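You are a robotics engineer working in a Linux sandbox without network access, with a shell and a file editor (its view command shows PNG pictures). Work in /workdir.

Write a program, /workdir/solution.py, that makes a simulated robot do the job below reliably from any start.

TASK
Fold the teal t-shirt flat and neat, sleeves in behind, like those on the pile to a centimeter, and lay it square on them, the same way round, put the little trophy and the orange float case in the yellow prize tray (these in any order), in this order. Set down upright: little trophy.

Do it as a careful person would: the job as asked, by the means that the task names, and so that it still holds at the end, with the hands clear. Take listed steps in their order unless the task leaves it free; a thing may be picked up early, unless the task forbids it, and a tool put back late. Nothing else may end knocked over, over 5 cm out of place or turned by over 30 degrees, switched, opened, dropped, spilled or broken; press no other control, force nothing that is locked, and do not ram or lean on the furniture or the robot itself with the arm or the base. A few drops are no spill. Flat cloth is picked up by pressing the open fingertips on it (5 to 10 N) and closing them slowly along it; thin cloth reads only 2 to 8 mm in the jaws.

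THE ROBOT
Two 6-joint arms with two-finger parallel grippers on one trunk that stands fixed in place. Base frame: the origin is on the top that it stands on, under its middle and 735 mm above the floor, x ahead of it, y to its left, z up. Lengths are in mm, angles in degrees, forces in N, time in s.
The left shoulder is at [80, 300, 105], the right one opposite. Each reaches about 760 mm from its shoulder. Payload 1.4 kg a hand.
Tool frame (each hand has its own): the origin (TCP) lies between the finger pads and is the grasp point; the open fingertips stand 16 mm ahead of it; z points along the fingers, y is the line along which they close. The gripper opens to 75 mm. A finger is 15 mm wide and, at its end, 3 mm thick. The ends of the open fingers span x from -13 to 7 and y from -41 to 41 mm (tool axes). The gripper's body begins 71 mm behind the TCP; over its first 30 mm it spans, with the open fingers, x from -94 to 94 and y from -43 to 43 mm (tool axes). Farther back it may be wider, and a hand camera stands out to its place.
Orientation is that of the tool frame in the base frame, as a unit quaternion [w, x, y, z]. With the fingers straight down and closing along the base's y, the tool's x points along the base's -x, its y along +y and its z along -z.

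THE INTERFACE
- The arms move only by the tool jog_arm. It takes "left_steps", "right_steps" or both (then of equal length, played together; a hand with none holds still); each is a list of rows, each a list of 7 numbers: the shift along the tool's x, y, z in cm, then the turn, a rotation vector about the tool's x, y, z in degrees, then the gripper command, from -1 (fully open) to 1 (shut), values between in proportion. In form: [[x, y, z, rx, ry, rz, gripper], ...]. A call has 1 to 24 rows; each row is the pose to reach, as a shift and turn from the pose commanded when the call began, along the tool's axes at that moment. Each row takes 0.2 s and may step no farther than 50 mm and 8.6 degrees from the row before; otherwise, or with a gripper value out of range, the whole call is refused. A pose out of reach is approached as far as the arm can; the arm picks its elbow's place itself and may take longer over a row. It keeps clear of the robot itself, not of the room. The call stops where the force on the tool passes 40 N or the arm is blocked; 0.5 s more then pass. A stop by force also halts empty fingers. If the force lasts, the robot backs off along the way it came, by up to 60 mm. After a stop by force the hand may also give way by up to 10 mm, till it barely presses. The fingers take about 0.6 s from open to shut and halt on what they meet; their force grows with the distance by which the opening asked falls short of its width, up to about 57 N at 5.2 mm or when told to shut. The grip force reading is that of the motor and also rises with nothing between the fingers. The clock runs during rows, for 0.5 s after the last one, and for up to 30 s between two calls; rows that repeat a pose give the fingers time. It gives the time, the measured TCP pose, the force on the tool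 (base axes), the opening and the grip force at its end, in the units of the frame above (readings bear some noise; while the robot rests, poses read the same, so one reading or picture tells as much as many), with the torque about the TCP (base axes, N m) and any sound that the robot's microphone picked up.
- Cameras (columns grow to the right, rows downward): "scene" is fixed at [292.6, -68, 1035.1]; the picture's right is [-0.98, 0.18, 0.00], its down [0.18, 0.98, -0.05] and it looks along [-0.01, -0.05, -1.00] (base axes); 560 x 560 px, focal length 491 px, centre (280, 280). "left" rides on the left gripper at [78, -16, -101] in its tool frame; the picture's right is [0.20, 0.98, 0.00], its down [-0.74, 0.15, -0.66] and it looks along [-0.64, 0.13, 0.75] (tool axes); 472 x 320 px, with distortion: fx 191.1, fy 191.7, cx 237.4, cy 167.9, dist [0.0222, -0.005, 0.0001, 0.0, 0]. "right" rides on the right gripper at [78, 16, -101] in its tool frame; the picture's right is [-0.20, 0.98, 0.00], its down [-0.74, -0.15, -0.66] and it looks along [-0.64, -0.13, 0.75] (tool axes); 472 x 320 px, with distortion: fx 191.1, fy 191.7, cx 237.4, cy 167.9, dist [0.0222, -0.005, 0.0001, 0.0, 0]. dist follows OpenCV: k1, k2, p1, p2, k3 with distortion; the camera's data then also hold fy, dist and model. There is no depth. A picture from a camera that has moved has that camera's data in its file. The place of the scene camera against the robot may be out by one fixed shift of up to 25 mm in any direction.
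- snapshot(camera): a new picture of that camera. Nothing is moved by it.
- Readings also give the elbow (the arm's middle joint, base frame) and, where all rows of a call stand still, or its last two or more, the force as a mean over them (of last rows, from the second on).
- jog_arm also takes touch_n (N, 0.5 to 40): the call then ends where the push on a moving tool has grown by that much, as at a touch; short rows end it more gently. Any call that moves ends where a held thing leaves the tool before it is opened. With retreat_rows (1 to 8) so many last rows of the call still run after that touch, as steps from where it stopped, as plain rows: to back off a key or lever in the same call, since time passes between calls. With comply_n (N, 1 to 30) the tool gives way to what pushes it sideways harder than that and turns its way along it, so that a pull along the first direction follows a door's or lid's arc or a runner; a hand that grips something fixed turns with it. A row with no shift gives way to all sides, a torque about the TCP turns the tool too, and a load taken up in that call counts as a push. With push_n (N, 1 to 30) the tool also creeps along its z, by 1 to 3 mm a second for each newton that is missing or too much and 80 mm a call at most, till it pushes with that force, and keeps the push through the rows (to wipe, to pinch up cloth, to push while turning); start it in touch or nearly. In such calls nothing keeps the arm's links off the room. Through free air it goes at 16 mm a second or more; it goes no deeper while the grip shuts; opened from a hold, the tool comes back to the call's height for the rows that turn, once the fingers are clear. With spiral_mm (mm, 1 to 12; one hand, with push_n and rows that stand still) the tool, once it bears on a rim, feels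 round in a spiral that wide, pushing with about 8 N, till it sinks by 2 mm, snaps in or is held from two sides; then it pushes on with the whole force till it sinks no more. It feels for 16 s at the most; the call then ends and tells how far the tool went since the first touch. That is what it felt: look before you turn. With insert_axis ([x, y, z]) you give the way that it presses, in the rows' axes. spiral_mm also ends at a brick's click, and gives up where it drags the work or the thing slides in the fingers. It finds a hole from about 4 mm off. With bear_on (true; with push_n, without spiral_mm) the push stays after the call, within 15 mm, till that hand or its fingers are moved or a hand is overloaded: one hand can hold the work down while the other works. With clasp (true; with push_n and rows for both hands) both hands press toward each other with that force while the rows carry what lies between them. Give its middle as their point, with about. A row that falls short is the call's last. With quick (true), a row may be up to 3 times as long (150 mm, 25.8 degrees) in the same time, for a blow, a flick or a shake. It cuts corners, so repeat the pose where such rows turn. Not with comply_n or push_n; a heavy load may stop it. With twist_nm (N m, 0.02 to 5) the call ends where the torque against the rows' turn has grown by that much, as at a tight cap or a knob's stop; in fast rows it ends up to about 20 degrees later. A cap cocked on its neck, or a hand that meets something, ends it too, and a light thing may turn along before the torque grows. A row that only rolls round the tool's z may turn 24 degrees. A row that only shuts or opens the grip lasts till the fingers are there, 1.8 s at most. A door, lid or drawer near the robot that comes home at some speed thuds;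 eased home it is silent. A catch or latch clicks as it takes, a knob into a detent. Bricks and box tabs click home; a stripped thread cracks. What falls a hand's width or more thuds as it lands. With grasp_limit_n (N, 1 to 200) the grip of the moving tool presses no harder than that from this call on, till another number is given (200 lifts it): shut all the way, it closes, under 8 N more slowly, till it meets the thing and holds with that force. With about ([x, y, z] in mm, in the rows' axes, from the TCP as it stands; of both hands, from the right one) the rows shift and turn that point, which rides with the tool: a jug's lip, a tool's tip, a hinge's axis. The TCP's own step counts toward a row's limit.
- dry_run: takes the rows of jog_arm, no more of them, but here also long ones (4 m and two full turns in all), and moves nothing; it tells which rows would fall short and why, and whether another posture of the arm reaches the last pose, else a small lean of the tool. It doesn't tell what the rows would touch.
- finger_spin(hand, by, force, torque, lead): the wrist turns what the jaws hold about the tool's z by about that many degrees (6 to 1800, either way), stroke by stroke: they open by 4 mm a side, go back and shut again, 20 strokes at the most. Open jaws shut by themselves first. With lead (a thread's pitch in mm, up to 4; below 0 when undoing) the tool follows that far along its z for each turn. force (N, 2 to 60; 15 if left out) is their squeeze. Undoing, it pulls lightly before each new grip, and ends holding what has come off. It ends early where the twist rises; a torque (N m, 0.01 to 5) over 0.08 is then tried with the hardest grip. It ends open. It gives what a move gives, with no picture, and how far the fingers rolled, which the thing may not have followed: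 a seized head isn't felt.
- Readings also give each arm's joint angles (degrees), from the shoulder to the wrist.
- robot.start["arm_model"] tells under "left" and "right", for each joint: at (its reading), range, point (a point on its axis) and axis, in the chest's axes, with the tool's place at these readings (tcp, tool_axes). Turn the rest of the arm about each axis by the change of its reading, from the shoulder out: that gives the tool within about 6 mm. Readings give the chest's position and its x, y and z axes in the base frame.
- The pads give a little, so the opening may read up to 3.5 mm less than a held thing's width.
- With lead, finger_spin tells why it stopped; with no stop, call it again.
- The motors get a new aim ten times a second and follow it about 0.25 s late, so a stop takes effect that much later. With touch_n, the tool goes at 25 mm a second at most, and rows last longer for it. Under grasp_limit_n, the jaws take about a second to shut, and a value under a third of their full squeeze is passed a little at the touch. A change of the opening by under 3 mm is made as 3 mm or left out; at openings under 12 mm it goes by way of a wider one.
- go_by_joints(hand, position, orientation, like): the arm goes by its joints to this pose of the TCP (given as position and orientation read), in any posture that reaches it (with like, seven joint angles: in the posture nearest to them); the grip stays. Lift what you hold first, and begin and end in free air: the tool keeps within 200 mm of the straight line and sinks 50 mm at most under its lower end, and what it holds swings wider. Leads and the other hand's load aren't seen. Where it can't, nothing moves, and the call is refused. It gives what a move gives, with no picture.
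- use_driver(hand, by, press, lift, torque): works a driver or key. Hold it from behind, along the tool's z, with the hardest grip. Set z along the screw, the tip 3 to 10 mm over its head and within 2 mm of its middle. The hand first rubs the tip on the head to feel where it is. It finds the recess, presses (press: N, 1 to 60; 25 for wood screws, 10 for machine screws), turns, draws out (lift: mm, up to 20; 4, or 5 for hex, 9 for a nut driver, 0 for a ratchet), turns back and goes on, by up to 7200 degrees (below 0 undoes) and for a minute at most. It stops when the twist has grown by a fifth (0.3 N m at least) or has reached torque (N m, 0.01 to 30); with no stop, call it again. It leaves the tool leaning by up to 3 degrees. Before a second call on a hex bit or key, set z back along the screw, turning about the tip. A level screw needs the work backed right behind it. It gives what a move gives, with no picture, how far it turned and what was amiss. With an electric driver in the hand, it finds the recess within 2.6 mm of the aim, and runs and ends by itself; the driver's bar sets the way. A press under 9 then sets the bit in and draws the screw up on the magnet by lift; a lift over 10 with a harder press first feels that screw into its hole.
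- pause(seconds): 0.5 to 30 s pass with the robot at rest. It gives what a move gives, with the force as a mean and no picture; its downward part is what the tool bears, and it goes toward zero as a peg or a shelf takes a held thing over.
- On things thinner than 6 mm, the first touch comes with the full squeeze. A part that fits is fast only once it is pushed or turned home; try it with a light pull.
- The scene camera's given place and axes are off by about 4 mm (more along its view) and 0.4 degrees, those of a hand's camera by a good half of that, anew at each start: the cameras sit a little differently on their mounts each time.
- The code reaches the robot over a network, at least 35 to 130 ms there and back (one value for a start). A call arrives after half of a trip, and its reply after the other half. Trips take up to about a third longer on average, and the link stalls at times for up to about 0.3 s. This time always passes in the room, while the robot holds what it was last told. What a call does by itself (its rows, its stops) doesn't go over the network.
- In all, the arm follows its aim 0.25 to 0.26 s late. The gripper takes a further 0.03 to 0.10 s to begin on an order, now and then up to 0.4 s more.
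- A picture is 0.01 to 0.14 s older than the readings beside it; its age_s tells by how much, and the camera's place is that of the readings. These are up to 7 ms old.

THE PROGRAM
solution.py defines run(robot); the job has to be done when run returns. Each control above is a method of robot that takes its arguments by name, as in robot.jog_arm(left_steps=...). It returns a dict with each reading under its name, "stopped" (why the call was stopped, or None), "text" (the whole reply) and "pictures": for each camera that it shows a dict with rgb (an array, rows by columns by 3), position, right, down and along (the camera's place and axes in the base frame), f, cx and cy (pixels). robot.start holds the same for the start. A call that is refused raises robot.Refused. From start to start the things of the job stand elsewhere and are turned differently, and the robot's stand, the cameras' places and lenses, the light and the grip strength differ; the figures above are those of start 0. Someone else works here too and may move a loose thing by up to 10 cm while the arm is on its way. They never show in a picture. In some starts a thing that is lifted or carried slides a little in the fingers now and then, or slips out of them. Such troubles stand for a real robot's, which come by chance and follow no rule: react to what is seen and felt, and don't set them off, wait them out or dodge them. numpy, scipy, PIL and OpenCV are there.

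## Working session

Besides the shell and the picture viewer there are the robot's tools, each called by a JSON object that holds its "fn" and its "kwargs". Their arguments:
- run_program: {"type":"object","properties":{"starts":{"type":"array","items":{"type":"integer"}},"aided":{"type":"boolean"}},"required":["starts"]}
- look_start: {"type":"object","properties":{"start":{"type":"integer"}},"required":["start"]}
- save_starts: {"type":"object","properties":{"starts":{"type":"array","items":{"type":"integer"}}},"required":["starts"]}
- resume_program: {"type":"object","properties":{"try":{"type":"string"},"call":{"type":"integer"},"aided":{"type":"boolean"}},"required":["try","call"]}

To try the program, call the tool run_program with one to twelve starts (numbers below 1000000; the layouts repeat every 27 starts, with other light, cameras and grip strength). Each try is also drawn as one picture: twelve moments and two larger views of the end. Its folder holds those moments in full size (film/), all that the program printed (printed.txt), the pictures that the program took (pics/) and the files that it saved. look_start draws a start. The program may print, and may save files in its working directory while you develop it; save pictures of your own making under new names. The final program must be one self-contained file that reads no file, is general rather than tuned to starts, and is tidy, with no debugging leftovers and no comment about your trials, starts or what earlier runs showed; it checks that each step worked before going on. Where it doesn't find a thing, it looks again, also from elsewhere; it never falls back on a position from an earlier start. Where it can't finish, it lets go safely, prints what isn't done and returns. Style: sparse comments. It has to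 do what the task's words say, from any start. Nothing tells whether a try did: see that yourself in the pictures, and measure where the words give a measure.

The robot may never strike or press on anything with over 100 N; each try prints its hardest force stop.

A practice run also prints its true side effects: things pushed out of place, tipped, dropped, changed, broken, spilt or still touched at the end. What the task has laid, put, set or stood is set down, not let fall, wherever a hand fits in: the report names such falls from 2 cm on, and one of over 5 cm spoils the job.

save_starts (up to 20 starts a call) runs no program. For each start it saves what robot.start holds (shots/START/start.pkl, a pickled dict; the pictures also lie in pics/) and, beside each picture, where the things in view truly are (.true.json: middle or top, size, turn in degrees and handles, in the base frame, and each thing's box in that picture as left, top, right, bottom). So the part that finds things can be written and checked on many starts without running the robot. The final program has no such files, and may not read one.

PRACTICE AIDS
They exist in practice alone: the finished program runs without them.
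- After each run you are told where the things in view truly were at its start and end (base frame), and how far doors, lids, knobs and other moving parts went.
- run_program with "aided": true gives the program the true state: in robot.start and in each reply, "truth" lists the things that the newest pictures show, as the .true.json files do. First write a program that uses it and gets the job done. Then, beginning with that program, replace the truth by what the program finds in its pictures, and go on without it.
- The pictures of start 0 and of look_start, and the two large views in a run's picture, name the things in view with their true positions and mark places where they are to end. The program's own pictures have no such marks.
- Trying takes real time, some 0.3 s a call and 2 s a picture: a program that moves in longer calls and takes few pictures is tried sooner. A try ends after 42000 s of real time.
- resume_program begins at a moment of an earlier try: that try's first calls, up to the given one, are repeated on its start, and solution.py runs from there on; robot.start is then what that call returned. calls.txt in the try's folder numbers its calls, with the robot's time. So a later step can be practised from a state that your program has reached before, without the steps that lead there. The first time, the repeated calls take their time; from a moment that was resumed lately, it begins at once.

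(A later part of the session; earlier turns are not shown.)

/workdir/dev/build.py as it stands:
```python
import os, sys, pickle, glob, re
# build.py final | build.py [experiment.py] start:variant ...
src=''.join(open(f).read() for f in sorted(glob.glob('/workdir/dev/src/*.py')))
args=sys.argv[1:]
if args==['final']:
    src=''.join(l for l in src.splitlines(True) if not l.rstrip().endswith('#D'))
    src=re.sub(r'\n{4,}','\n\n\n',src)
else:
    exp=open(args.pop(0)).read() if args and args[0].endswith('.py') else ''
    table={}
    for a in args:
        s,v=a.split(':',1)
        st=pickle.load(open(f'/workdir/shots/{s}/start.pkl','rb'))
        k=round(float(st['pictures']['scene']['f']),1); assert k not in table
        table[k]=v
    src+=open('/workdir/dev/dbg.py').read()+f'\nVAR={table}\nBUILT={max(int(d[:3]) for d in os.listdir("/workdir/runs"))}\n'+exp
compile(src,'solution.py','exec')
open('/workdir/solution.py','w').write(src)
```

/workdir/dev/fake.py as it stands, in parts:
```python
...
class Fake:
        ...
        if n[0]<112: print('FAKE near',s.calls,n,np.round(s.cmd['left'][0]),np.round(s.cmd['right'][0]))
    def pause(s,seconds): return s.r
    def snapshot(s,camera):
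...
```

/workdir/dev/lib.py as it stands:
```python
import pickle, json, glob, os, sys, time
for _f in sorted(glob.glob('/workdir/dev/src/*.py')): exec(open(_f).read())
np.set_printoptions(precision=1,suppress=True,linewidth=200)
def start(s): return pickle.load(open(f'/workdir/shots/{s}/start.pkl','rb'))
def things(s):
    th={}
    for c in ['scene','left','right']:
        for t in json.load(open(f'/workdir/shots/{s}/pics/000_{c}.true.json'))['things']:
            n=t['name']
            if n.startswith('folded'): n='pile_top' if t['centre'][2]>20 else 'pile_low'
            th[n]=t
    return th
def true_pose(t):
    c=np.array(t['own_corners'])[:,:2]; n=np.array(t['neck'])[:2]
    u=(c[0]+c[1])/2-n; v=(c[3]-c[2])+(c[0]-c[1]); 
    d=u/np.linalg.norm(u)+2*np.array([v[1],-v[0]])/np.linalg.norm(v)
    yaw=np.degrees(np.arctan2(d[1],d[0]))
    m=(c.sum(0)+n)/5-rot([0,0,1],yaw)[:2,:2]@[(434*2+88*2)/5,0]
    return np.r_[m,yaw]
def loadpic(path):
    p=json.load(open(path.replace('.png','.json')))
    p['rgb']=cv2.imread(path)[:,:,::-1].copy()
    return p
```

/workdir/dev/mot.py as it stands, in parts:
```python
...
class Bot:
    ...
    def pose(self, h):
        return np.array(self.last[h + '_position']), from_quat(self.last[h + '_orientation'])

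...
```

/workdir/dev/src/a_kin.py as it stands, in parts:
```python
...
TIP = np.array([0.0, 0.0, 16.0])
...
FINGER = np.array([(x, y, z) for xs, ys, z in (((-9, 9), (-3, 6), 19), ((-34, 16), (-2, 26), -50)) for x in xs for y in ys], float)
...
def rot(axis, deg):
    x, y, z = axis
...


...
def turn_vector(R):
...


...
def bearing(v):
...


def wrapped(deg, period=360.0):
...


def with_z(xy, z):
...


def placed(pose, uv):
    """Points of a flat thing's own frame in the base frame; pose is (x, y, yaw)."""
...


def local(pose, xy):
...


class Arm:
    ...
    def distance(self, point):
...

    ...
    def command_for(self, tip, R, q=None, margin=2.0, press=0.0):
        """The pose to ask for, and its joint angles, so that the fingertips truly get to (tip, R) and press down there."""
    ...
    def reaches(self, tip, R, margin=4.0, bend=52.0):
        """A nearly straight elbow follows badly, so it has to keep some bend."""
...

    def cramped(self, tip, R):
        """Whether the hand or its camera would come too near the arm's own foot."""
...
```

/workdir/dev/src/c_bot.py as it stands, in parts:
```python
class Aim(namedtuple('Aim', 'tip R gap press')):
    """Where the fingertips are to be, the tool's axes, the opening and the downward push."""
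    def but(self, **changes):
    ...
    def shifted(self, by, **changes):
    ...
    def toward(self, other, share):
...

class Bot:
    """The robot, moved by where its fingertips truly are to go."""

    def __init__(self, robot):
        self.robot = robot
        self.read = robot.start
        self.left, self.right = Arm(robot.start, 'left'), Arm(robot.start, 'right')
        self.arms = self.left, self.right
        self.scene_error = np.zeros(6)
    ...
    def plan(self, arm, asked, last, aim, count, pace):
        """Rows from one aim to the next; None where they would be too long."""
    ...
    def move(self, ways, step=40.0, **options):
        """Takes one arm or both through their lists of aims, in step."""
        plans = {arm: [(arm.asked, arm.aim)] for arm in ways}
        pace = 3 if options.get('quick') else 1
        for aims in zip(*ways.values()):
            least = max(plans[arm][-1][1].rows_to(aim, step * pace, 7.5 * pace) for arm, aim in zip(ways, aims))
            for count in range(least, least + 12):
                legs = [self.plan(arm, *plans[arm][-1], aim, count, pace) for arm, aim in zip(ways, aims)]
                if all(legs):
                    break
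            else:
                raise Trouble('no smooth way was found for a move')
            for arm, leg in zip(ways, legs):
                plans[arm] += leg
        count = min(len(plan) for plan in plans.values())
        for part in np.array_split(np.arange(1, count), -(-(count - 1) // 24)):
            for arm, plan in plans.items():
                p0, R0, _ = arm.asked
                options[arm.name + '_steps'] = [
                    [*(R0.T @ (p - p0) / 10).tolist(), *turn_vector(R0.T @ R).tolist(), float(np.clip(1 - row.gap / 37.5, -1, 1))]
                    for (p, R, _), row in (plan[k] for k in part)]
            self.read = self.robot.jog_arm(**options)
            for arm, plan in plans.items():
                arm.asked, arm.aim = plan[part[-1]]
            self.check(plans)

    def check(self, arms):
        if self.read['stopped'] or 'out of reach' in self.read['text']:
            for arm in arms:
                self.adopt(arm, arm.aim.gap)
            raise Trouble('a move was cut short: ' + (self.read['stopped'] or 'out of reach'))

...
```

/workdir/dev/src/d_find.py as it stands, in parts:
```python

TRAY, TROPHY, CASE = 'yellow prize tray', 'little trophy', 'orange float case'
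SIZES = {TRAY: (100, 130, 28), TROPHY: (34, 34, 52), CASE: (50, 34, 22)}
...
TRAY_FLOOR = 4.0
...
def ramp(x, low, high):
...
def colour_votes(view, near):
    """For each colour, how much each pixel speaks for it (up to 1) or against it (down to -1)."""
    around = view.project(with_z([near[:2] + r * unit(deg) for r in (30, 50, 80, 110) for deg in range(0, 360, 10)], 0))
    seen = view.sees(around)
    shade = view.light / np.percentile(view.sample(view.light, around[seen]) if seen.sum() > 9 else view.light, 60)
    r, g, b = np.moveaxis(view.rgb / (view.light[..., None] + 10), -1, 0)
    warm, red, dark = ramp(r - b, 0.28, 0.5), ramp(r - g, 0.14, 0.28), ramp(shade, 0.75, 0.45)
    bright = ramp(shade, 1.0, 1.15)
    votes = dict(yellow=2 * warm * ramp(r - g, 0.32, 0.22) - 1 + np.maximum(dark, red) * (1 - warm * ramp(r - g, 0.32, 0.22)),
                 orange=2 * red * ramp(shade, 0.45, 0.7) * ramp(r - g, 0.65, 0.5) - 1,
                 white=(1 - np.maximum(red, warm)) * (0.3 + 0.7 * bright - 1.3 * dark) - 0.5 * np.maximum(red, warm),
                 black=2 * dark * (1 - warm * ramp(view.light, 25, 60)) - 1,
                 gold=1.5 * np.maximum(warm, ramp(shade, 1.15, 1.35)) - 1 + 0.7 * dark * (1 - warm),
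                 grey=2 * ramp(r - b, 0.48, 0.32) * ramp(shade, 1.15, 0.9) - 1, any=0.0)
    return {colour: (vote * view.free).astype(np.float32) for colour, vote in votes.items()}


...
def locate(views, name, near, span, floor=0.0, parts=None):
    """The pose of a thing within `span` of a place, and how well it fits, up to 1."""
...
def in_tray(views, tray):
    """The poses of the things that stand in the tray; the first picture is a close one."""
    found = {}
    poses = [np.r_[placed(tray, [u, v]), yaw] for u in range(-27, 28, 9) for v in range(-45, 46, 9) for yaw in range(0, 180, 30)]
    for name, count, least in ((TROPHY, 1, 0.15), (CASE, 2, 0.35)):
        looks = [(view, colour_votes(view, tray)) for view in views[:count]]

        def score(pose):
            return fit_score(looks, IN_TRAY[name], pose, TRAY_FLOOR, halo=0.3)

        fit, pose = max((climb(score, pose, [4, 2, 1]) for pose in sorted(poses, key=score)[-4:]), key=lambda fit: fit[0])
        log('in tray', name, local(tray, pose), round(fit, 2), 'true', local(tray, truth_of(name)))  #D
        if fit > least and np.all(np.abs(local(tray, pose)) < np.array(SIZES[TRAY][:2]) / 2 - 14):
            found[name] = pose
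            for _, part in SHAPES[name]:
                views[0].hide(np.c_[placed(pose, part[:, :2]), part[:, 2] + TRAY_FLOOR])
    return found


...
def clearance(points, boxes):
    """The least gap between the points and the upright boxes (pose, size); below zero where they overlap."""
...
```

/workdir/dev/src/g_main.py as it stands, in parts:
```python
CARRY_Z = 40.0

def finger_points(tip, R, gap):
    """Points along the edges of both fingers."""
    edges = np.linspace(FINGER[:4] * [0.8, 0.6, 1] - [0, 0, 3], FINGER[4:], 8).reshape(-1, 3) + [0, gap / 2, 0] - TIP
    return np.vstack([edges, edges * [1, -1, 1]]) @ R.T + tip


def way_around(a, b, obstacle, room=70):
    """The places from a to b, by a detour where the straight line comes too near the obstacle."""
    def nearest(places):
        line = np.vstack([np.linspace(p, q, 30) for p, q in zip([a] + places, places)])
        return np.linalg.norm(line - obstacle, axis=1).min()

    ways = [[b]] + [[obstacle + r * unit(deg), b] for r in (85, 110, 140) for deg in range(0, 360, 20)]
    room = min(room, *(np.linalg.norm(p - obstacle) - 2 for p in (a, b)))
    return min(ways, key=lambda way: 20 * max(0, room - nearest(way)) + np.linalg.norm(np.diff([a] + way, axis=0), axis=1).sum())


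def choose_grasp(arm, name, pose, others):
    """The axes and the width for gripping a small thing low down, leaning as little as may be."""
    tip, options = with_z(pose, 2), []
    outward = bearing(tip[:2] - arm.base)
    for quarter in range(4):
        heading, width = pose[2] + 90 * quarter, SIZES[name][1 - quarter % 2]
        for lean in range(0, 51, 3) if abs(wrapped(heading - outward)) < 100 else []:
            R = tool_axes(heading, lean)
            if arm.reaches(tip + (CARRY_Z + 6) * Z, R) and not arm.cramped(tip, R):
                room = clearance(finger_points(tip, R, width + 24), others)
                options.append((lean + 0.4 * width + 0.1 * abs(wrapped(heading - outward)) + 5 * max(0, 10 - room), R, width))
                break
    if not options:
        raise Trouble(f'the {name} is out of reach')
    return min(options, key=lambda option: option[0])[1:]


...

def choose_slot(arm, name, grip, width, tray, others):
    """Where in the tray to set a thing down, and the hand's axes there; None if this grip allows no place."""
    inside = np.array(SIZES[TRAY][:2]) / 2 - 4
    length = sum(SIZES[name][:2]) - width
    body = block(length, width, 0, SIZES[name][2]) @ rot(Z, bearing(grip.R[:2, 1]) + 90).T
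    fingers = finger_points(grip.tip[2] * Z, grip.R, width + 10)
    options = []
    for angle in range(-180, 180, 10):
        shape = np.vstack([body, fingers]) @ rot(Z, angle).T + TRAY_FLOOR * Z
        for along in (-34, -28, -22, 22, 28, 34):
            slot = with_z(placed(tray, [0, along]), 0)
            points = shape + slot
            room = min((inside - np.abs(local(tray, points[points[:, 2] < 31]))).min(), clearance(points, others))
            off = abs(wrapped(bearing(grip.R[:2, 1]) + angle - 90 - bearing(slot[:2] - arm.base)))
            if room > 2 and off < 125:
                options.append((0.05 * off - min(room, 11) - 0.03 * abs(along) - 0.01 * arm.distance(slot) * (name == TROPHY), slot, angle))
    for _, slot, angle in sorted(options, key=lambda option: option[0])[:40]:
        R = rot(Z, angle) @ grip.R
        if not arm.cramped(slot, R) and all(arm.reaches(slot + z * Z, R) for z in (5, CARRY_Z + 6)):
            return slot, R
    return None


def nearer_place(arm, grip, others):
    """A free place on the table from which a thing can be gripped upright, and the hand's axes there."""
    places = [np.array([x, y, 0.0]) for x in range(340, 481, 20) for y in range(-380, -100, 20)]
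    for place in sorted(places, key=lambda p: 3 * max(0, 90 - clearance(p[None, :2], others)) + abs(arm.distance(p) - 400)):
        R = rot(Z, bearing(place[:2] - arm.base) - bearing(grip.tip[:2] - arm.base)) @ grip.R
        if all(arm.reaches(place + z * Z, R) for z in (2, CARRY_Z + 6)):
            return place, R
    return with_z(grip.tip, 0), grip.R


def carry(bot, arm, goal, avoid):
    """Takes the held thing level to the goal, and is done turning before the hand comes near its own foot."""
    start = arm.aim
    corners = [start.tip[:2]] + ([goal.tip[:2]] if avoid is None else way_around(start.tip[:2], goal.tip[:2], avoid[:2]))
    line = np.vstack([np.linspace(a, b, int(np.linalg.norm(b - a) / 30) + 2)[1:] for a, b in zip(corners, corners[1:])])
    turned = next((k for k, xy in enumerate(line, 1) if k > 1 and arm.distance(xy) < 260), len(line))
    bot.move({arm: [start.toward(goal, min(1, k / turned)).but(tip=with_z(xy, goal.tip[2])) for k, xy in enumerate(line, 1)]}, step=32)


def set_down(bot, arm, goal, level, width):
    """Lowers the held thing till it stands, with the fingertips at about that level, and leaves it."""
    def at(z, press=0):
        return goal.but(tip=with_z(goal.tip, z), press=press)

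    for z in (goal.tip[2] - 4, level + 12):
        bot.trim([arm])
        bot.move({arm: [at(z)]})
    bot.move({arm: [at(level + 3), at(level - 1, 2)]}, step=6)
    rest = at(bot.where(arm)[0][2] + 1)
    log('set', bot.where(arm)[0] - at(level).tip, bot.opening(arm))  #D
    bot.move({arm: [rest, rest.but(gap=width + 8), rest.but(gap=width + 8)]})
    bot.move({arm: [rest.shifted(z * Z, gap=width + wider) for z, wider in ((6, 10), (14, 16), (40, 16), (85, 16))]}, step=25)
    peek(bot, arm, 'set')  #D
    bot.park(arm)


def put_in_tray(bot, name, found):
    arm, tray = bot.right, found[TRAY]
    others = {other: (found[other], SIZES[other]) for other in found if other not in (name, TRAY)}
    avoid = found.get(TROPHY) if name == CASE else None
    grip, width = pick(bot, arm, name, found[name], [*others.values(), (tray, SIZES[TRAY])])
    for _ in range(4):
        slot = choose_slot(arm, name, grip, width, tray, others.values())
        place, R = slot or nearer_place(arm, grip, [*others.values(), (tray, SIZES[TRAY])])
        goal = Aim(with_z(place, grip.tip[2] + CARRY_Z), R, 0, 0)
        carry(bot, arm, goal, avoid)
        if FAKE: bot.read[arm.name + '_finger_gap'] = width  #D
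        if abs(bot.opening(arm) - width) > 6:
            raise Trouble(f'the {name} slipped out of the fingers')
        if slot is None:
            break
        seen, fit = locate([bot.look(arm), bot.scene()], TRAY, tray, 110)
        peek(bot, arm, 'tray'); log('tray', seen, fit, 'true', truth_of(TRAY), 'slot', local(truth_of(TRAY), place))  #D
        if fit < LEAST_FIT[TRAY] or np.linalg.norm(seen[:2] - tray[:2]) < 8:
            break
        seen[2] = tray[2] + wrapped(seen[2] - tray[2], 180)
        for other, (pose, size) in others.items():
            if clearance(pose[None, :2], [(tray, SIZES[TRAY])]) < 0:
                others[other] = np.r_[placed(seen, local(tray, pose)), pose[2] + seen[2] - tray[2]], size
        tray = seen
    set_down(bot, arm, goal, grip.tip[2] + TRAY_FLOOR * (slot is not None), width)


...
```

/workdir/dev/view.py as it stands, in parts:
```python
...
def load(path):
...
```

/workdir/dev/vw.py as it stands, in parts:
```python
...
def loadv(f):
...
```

View /workdir/dev/o.png

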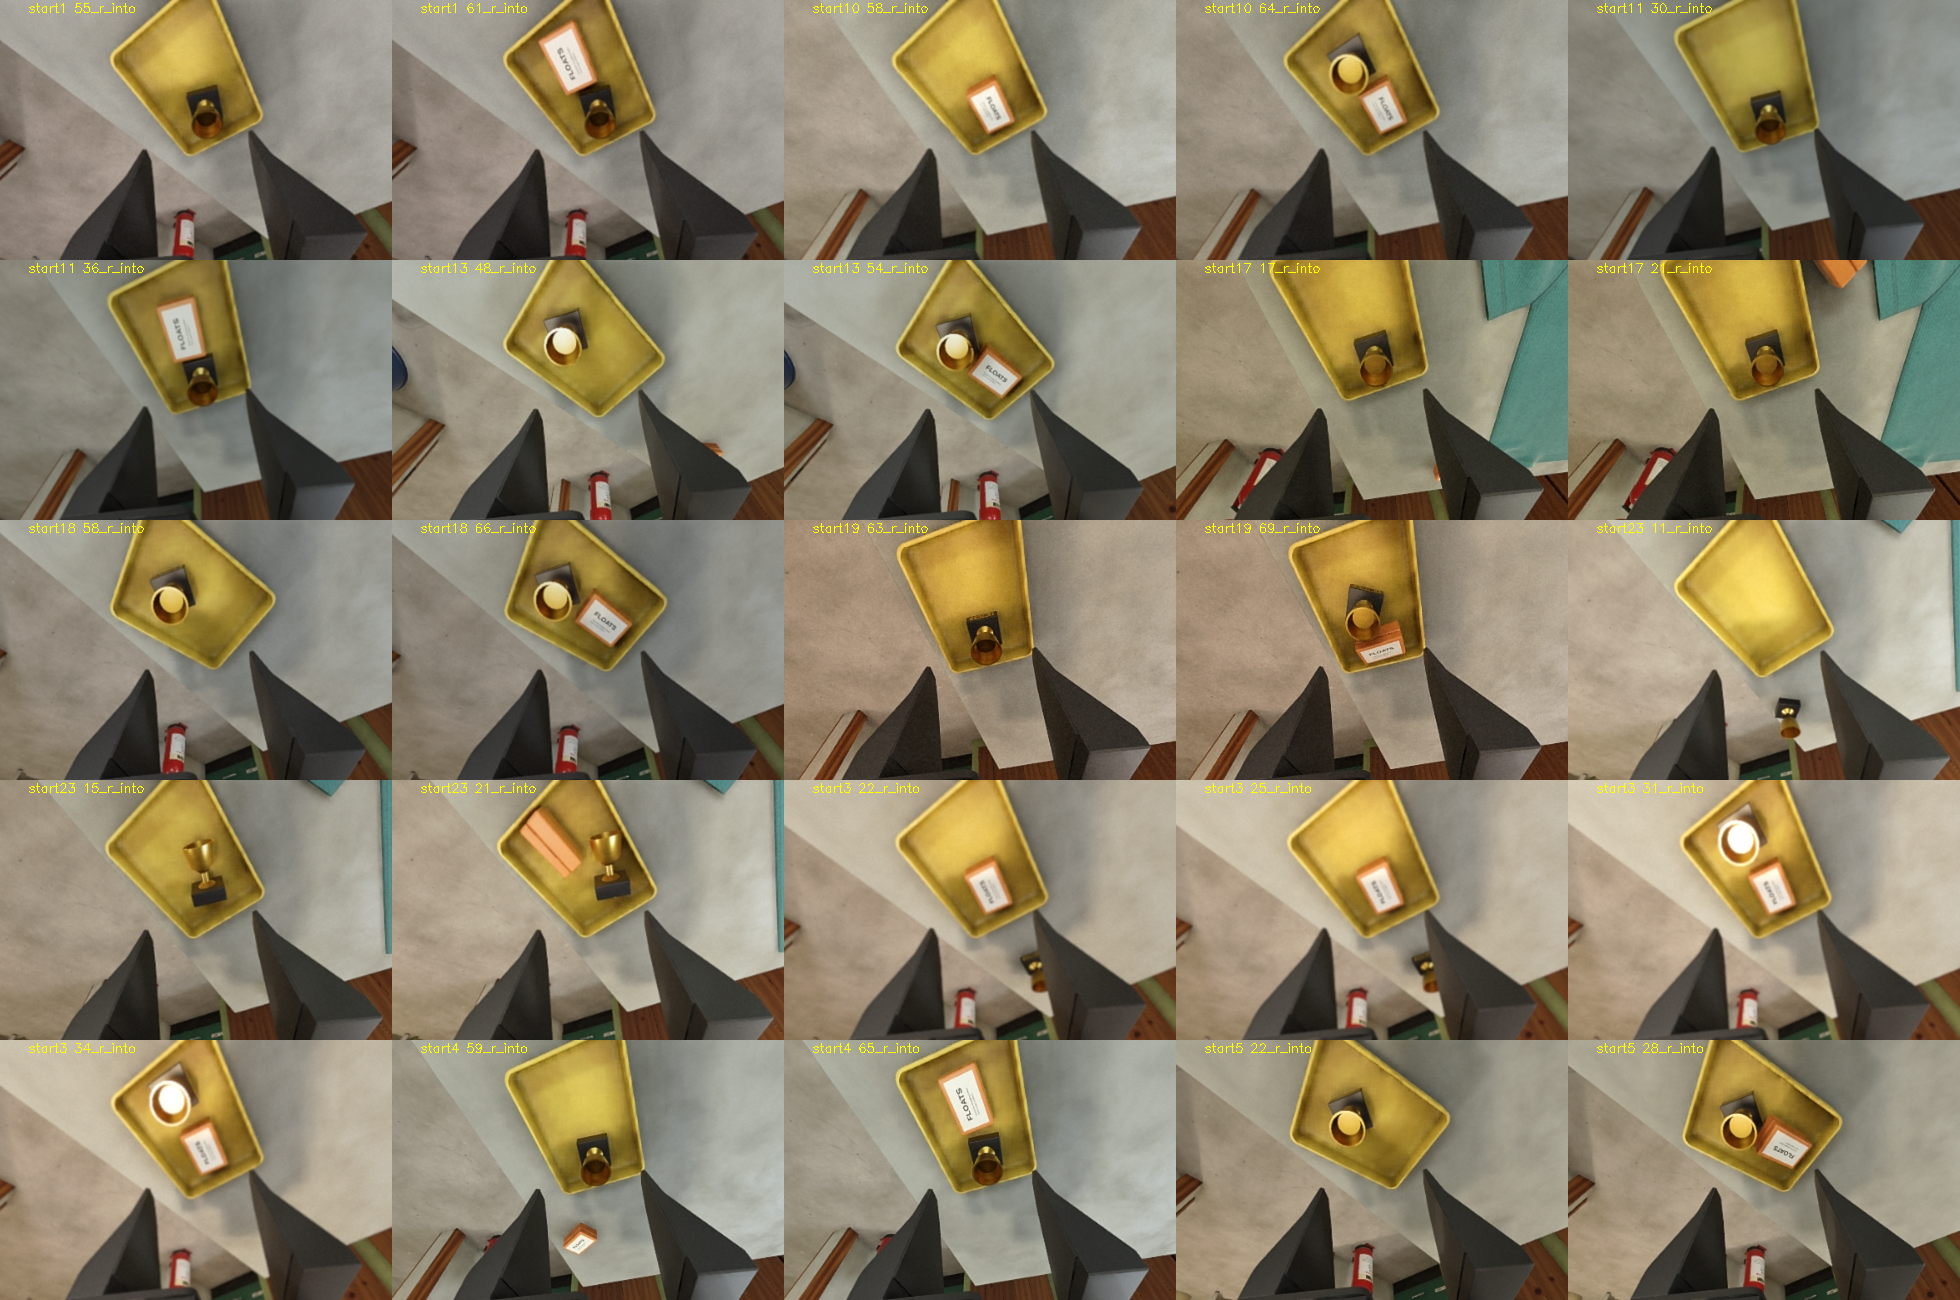

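```bash
cd /workdir; python3 - <<'EOF'
import re
p='dev/src/g_main.py'; s=open(p).read()
a=s.index('def finger_points'); b=s.index('def way_around')
s=s[:a]+'''def hand_points(tip, R, gap):
    """Points along the edges of both fingers, and under the camera."""
    edges = np.linspace(FINGER[:4] * [0.8, 0.6, 1] - [0, 0, 3], FINGER[4:], 8).reshape(-1, 3) + [0, gap / 2, 0]
    camera = [(x, y, -82) for x in (55, 75, 95) for y in (-30, 0, 30)]
    return (np.vstack([edges, edges * [1, -1, 1], camera]) - TIP) @ R.T + tip


'''+s[b:]
s=s.replace('clearance(finger_points(tip, R, width + 24), others)','clearance(hand_points(tip, R, width + 24), others)')
a=s.index('def choose_slot'); b=s.index('def nearer_place')
s=s[:a]+'''def carry_way(arm, goal, avoid):
    """The aims that take a held thing level to the goal, done turning before the hand comes near its own foot."""
    start = arm.aim
    corners = [start.tip[:2]] + ([goal.tip[:2]] if avoid is None else way_around(start.tip[:2], goal.tip[:2], avoid[:2]))
    line = np.vstack([np.linspace(a, b, int(np.linalg.norm(b - a) / 22) + 2)[1:] for a, b in zip(corners, corners[1:])])
    turned = next((k for k, xy in enumerate(line, 1) if k > 1 and arm.distance(xy) < 260), len(line))
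    turned = max(1, min(turned, len(line) - 2))
    return [start.toward(goal, min(1, k / turned)).but(tip=with_z(xy, goal.tip[2])) for k, xy in enumerate(line, 1)]


def slots(arm, name, grip, width, tray, others):
    """The places in the tray for a held thing, with the hand's axes there, the roomiest first."""
    inside = np.array(SIZES[TRAY][:2]) / 2 - 4
    length = sum(SIZES[name][:2]) - width
    body = np.array([(a * length, b * width, 5) for a in np.linspace(-0.5, 0.5, 7) for b in np.linspace(-0.5, 0.5, 7)])
    shape = np.vstack([body @ rot(Z, bearing(grip.R[:2, 1]) + 90).T, hand_points(grip.tip[2] * Z, grip.R, width + 10)]) + TRAY_FLOOR * Z
    first = all(clearance(pose[None, :2], [(tray, SIZES[TRAY])]) > 0 for pose, _ in others)
    options = []
    for angle in tray[2] - bearing(grip.R[:2, 1]) + np.arange(0, 360, 15):
        for slot in with_z(placed(tray, [(u, v) for u in (-18, 0, 18) for v in range(-36, 37, 6)]), 0):
            points = shape @ rot(Z, angle).T + slot
            room = min((inside - np.abs(local(tray, points[points[:, 2] < 31]))).min(), clearance(points, others))
            off = abs(wrapped(bearing(grip.R[:2, 1]) + angle - 90 - bearing(slot[:2] - arm.base)))
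            along = local(tray, points[:len(body)])[:, 1]
            spare = max(along.min(), -along.max())
            if room > 2 and off < 118:
                merit = min(room, 9) + 0.2 * spare + 0.01 * arm.distance(slot) * (name == TROPHY) if first else min(room, 14)
                options.append((0.02 * off - merit, slot, rot(Z, angle) @ grip.R))
    return [option[1:] for option in sorted(options, key=lambda option: option[0])]


def choose_slot(bot, arm, options, grip, avoid):
    """The first of the places that the arm can get to; None if this grip allows none."""
    for slot, R in options[:120]:
        if not arm.cramped(slot, R) and all(arm.reaches(slot + z * Z, R) for z in (5, CARRY_Z + 6)):
            goal = Aim(slot + (grip.tip[2] + CARRY_Z) * Z, R, 0, 0)
            inward = with_z(arm.base - slot[:2], 0) / arm.distance(slot)
            if bot.can_follow(arm, carry_way(arm, goal, avoid) + [goal.shifted(8 * inward - CARRY_Z * Z)]):
                return slot, R
    return None


'''+s[b:]
a=s.index('def carry(bot'); b=s.index('def set_down')
s=s[:a]+s[b:]
s=s.replace("slot = choose_slot(arm, name, grip, width, tray, others.values())","slot = choose_slot(bot, arm, slots(arm, name, grip, width, tray, others.values()), grip, avoid)")
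s=s.replace("        carry(bot, arm, goal, avoid)\n","        bot.move({arm: carry_way(arm, goal, avoid)})\n")
open(p,'w').write(s)

p='dev/src/c_bot.py'; s=open(p).read()
s=s.replace('''                p0, R0, _ = arm.asked
                options[arm.name + '_steps'] = [
                    [*(R0.T @ (p - p0) / 10).tolist(), *turn_vector(R0.T @ R).tolist(), float(np.clip(1 - row.gap / 37.5, -1, 1))]
                    for (p, R, _), row in (plan[k] for k in part)]
''','''                options[arm.name + '_steps'] = [step_row(arm, *plan[k]) for k in part]
''')
s=s.replace('''    def check(self, arms):''','''    def can_follow(self, arm, aims):
        """Asks the robot, without moving it, whether the arm could go through these aims."""
        asked, rows = arm.asked, []
        for aim in aims[::-1][::len(aims) // 24 + 1][::-1]:
            asked = arm.command_for(aim.tip + arm.trim, aim.R, asked[2], 1.0)
            if asked is None:
                return False
            rows.append(step_row(arm, asked, aim))
        return 'short' not in self.robot.dry_run(**{arm.name + '_steps': rows})['text']

    def check(self, arms):''')
s=s.replace('''class Bot:''','''def step_row(arm, asked, aim):
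    (p0, R0, _), (p, R, _) = arm.asked, asked
    return [*(R0.T @ (p - p0) / 10).tolist(), *turn_vector(R0.T @ R).tolist(), float(np.clip(1 - aim.gap / 37.5, -1, 1))]


class Bot:''')
open(p,'w').write(s)

p='dev/src/d_find.py'; s=open(p).read()
s=s.replace("grey=2 * ramp(r - b, 0.48, 0.32) * ramp(shade, 1.15, 0.9) - 1","grey=2 * ramp(r - b, 0.48, 0.32) - 1")
s=s.replace("((TROPHY, 1, 0.15), (CASE, 2, 0.35))","((CASE, 2, 0.35), (TROPHY, 1, 0.15))")
open(p,'w').write(s)
p='dev/fake.py'; s=open(p).read()
s=s.replace("    def pause(s,seconds)","    def dry_run(s,**kw): return dict(text='every row is in reach')\n    def pause(s,seconds)")
open(p,'w').write(s)
EOF
cat > dev/it.py <<'EOF'
import sys; _a=sys.argv; sys.argv=_a[:1]
exec(open('/workdir/dev/vw.py').read())
FAKE=None
def log(*a): print('   ',*a)
for f in _a[1:]:
    v=loadv(f); d=pickle.load(open(f[:-4]+'.pkl','rb')); al=d['all']
    if 'free' in d: v.free=d['free'].astype(np.float32)
    def truth_of(n):
        t=[t for t in al.values() if t['name']==n]
        return np.r_[t[0]['centre'][:2],t[0].get('yaw',0)] if t else np.full(3,np.nan)
    seen,fit=locate([v],TRAY,truth_of(TRAY),40); print(f[-32:],round(fit,2))
    in_tray([v],seen)
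EOF
python3 dev/it.py runs/043*/v/*r_into.png 2>&1 | paste - - - | sed 's/in tray//g; s/orange float //; s/little //' | cut -c1-200
```

```text
runs/043_start1/v/55_r_into.png 0.87	     case [-21.9 -76.6] -0.04 true [  39.9 -240.5]	     trophy [ -0.2 -22.1] 0.64 true [ -2.  -24.5]
runs/043_start1/v/61_r_into.png 0.55	     case [-0.6 29.9] 0.9 true [-0.8 28.7]	     trophy [ -0.4 -21.1] 0.65 true [ -1.7 -24.4]
runs/043_start10/v/58_r_into.png 0.76	     case [  1.6 -24.3] 0.85 true [  3.4 -26.6]	     trophy [  0.8 -23.1] 0.0 true [  38.5 -236.5]
runs/043_start10/v/64_r_into.png 0.66	     case [  1.4 -25.3] 0.88 true [  3.3 -27.1]	     trophy [ 0. 27.] 0.66 true [ 0.9 24.5]
runs/043_start11/v/30_r_into.png 0.88	     case [-15.7 -81.9] -0.2 true [  85.8 -196.8]	     trophy [  2.1 -29.9] 0.67 true [  2.9 -31.6]
runs/043_start11/v/36_r_into.png 0.64	     case [ 0. 17.] 0.79 true [ 2.8 15.9]	     trophy [  2.  -27.9] 0.62 true [  3.5 -32.1]
runs/043_start13/v/48_r_into.png 0.81	     case [-13.2  31.9] -0.19 true [  -2.3 -254.9]	     trophy [-0.9 25. ] 0.64 true [-2.  24.3]
runs/043_start13/v/54_r_into.png 0.63	     case [ -2.7 -26.1] 0.75 true [ -1.4 -26.4]	     trophy [-1.9 24.9] 0.72 true [-2.2 23.6]
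runs/043_start17/v/17_r_into.png 0.89	     case [-12.3 -76.1] -0.11 true [  54.3 -273.4]	     trophy [  2.  -27.3] 0.52 true [  2.6 -30.8]
runs/043_start17/v/21_r_into.png 0.89	     case [-19.1 -45.9] -0.26 true [75.8 26.5]	     trophy [  2.  -27.3] 0.51 true [  2.9 -31.9]
runs/043_start18/v/58_r_into.png 0.86	     case [-13.9  33.3] -0.42 true [ -86.7 -240.1]	     trophy [-0.4 20.2] 0.74 true [-1.8 19.6]
runs/043_start18/v/66_r_into.png 0.63	     case [ -1.4 -22.8] 0.89 true [ -1.9 -24.1]	     trophy [-0.1 30.2] 0.73 true [-1.3 28.8]
runs/043_start19/v/63_r_into.png 0.8	     case [30.  28.1] -0.17 true [ 120.8 -239.6]	     trophy [  1. -27.] 0.35 true [  3.4 -30.6]
runs/043_start19/v/69_r_into.png 0.62	     case [  2.  -45.9] 0.54 true [  4.8 -41.5]	     trophy [-4.   0.9] 0.61 true [-1.6 -0.7]
runs/043_start23/v/11_r_into.png 0.96	     case [ 25.1 -62.9] -0.47 true [   6.4 -262.8]	     trophy [27. 45.] -1.0 true [ -59.4 -152.3]
runs/043_start23/v/15_r_into.png 0.89	     case [22.  -9.5] -0.33 true [   2.8 -263. ]	     trophy [ -4.7 -42.5] 0.34 true [ 13.5 -11.4]
runs/043_start23/v/21_r_into.png 0.74	     case [-13.1  34.5] -0.01 true [-3.4 31.9]	     trophy [ 11.  -45.2] 0.44 true [ 26.1 -13.5]
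runs/043_start3/v/22_r_into.png 0.75	     case [ -0.6 -20.2] 0.79 true [ -0.3 -20.1]	     trophy [  0. -18.] 0.0 true [  -4.3 -167.6]
runs/043_start3/v/25_r_into.png 0.76	     case [ -1.6 -20.3] 0.8 true [ -0.3 -20.3]	     trophy [ -0.8 -14.1] 0.0 true [  -4.2 -167.7]
runs/043_start3/v/31_r_into.png 0.52	     case [ -0.6 -20.2] 0.84 true [  0.6 -20.7]	     trophy [-8.2 37.2] 0.78 true [ 1.5 37.8]
runs/043_start3/v/34_r_into.png 0.54	     case [ -0.6 -20.2] 0.85 true [  0.5 -20.2]	     trophy [-8.2 37.2] 0.78 true [ 1.4 38.3]
runs/043_start4/v/59_r_into.png 0.88	     case [29. 37.] -0.55 true [ -62.  -159.6]	     trophy [ -0. -29.] 0.6 true [  5.4 -22.8]
runs/043_start4/v/65_r_into.png 0.61	     case [ 0.1 25. ] 0.84 true [ 4.9 32.8]	     trophy [  1. -28.] 0.61 true [  5.9 -22.3]
runs/043_start5/v/22_r_into.png 0.88	     case [-29.9  -8.2] -0.31 true [ -72.9 -258.6]	     trophy [ 0.3 19. ] 0.68 true [ 0.5 15.8]
runs/043_start5/v/28_r_into.png 0.67	     case [ -4.2 -28.4] 0.72 true [ -0.  -28.4]	     trophy [-0.4 20.2] 0.6 true [ 0.6 17.2]
runs/043_start8/v/30_r_into.png 0.9	     case [-14.5 -81.8] -0.19 true [ -19.3 -229.7]	     trophy [ -1.5 -31.2] 0.5 true [ -3.  -34.3]
runs/043_start8/v/36_r_into.png 0.69	     case [ -0.5 -23. ] 0.82 true [ -1.2 -24.5]	     trophy [29.4 24.3] 0.79 true [28.4 21.5]
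```

```bash
cd /workdir; S1="cuff=(36,17,22)"; S2="cuff=(36,22,28)"; S3="upright=True,cuff=(30,17,22)"
python3 dev/build.py "0:dict($S1,path='steep')" "6:dict($S1,path='gradual')" "7:dict($S1,path='late')" "9:dict($S2,path='steep')" "12:dict($S2,path='gradual')" "14:dict($S2,path='late')" "15:dict($S3,path='steep')" "16:dict($S3,path='gradual')" "20:dict($S3,path='late')" "21:dict($S1,path='gradual',bite=42,wide=54)" "22:dict($S2,path='late',bite=42,wide=54)" "24:dict($S3,path='steep',bite=42,wide=54)" && (timeout 500 python3 dev/fake.py 15 > /tmp/f15.txt 2>&1 & timeout 500 python3 dev/fake.py 7 2>&1 | grep -E 'FAKE|FAILED|Error|trouble|Not done|calls|tray|grip|set' | cut -c1-150 | head -40; wait; grep -E 'FAKE|FAILED|Error|trouble|Not done|calls' /tmp/f15.txt | head)
```

```text
[6] search yellow prize tray [ 195.8 -430.8   87. ] 0.87 true [ 196. -431.   87.]
[6] search yellow prize tray [ 375.3 -391.3   80. ] 0.92 true [ 376. -390.   80.]
[8] grips [239.4 141.9] ends [-27.4  46.1]
[8] grips [239.5 141.8] ends [-27.5  46.2]
[11] grips [239.  141.3] ends [-22.   37.7]
[11] grips [239.4 141.8] ends [-22.4  37.2]
[12] corners [ 9. 91.] [  9. -91.] grips [28.  73.6] [ 28.1 -74.4] middle 0.0
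[12] corners [ 9. 91.] [  9. -91.] grips [28.  73.5] [ 28.4 -74.9] middle 0.0
[21] search yellow prize tray [ 195.8 -430.8   87. ] 0.87 true [ 196. -431.   87.]
[22] grip orange float case [ 377. -485.    2.] gap 3.5 tilt 0.0
[23] tray [ 196.5 -632.     8. ] -0.21984546607093353 true [ 196. -431.   87.] slot [-0. 18.]
[23] set [-1.2  0.7 -2.7] 3.5
[23] search yellow prize tray [ 195.8 -430.8   87. ] 0.87 true [ 196. -431.   87.]
[24] in tray orange float case [26.4 57. ] -0.2 true [ -44.5 -183.6]
[24] in tray little trophy [-1. 65.] 0.7 true [  83.7 -278. ]
[25] grip orange float case [ 377. -485.    2.] gap 3.5 tilt 0.0
[25] search yellow prize tray [ 375.3 -391.3   80. ] 0.92 true [ 376. -390.   80.]
[26] tray [ 196.5 -632.     8. ] -0.21984546607093353 true [ 196. -431.   87.] slot [-0. 18.]
[26] set [-1.2  0.7 -2.7] 3.5
[26] search yellow prize tray [ 195.8 -430.8   87. ] 0.87 true [ 196. -431.   87.]
[26] grip little trophy [ 521.  -291.     1.9] gap 3.5 tilt 8.999999999999984
[27] in tray orange float case [26.4 57. ] -0.2 true [ -44.5 -183.6]
[27] in tray little trophy [-1. 65.] 0.7 true [  83.7 -278. ]
[35] tray [ 287.5 -361.3  158. ] -0.7842541475635456 true [ 376. -390.   80.] slot [  0. -36.]
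[35] set [-2.7  0.7 -5.3] 3.5
[35] search yellow prize tray [ 375.3 -391.3   80. ] 0.92 true [ 376. -390.   80.]
[36] in tray orange float case [20.3 49.5] -0.17 true [  -3.9 -144.9]
[36] in tray little trophy [ 35.6 -47.6] 0.72 true [ 122.7 -125.6]
[37] grip orange float case [ 518.  -419.     2.1] gap 3.5 tilt 14.999999999999996
[38] tray [ 389.  -492.5  109. ] -0.49505765114308253 true [ 376. -390.   80.] slot [0. 6.]
[38] set [-3.2  1.  -4.8] 3.5
[38] search yellow prize tray [ 375.3 -391.3   80. ] 0.92 true [ 376. -390.   80.]
[39] in tray orange float case [20.3 49.5] -0.17 true [  -3.9 -144.9]
[39] in tray little trophy [ 35.6 -47.6] 0.72 true [ 122.7 -125.6]
7 calls 242 t 335
15 calls 246 t 339
```

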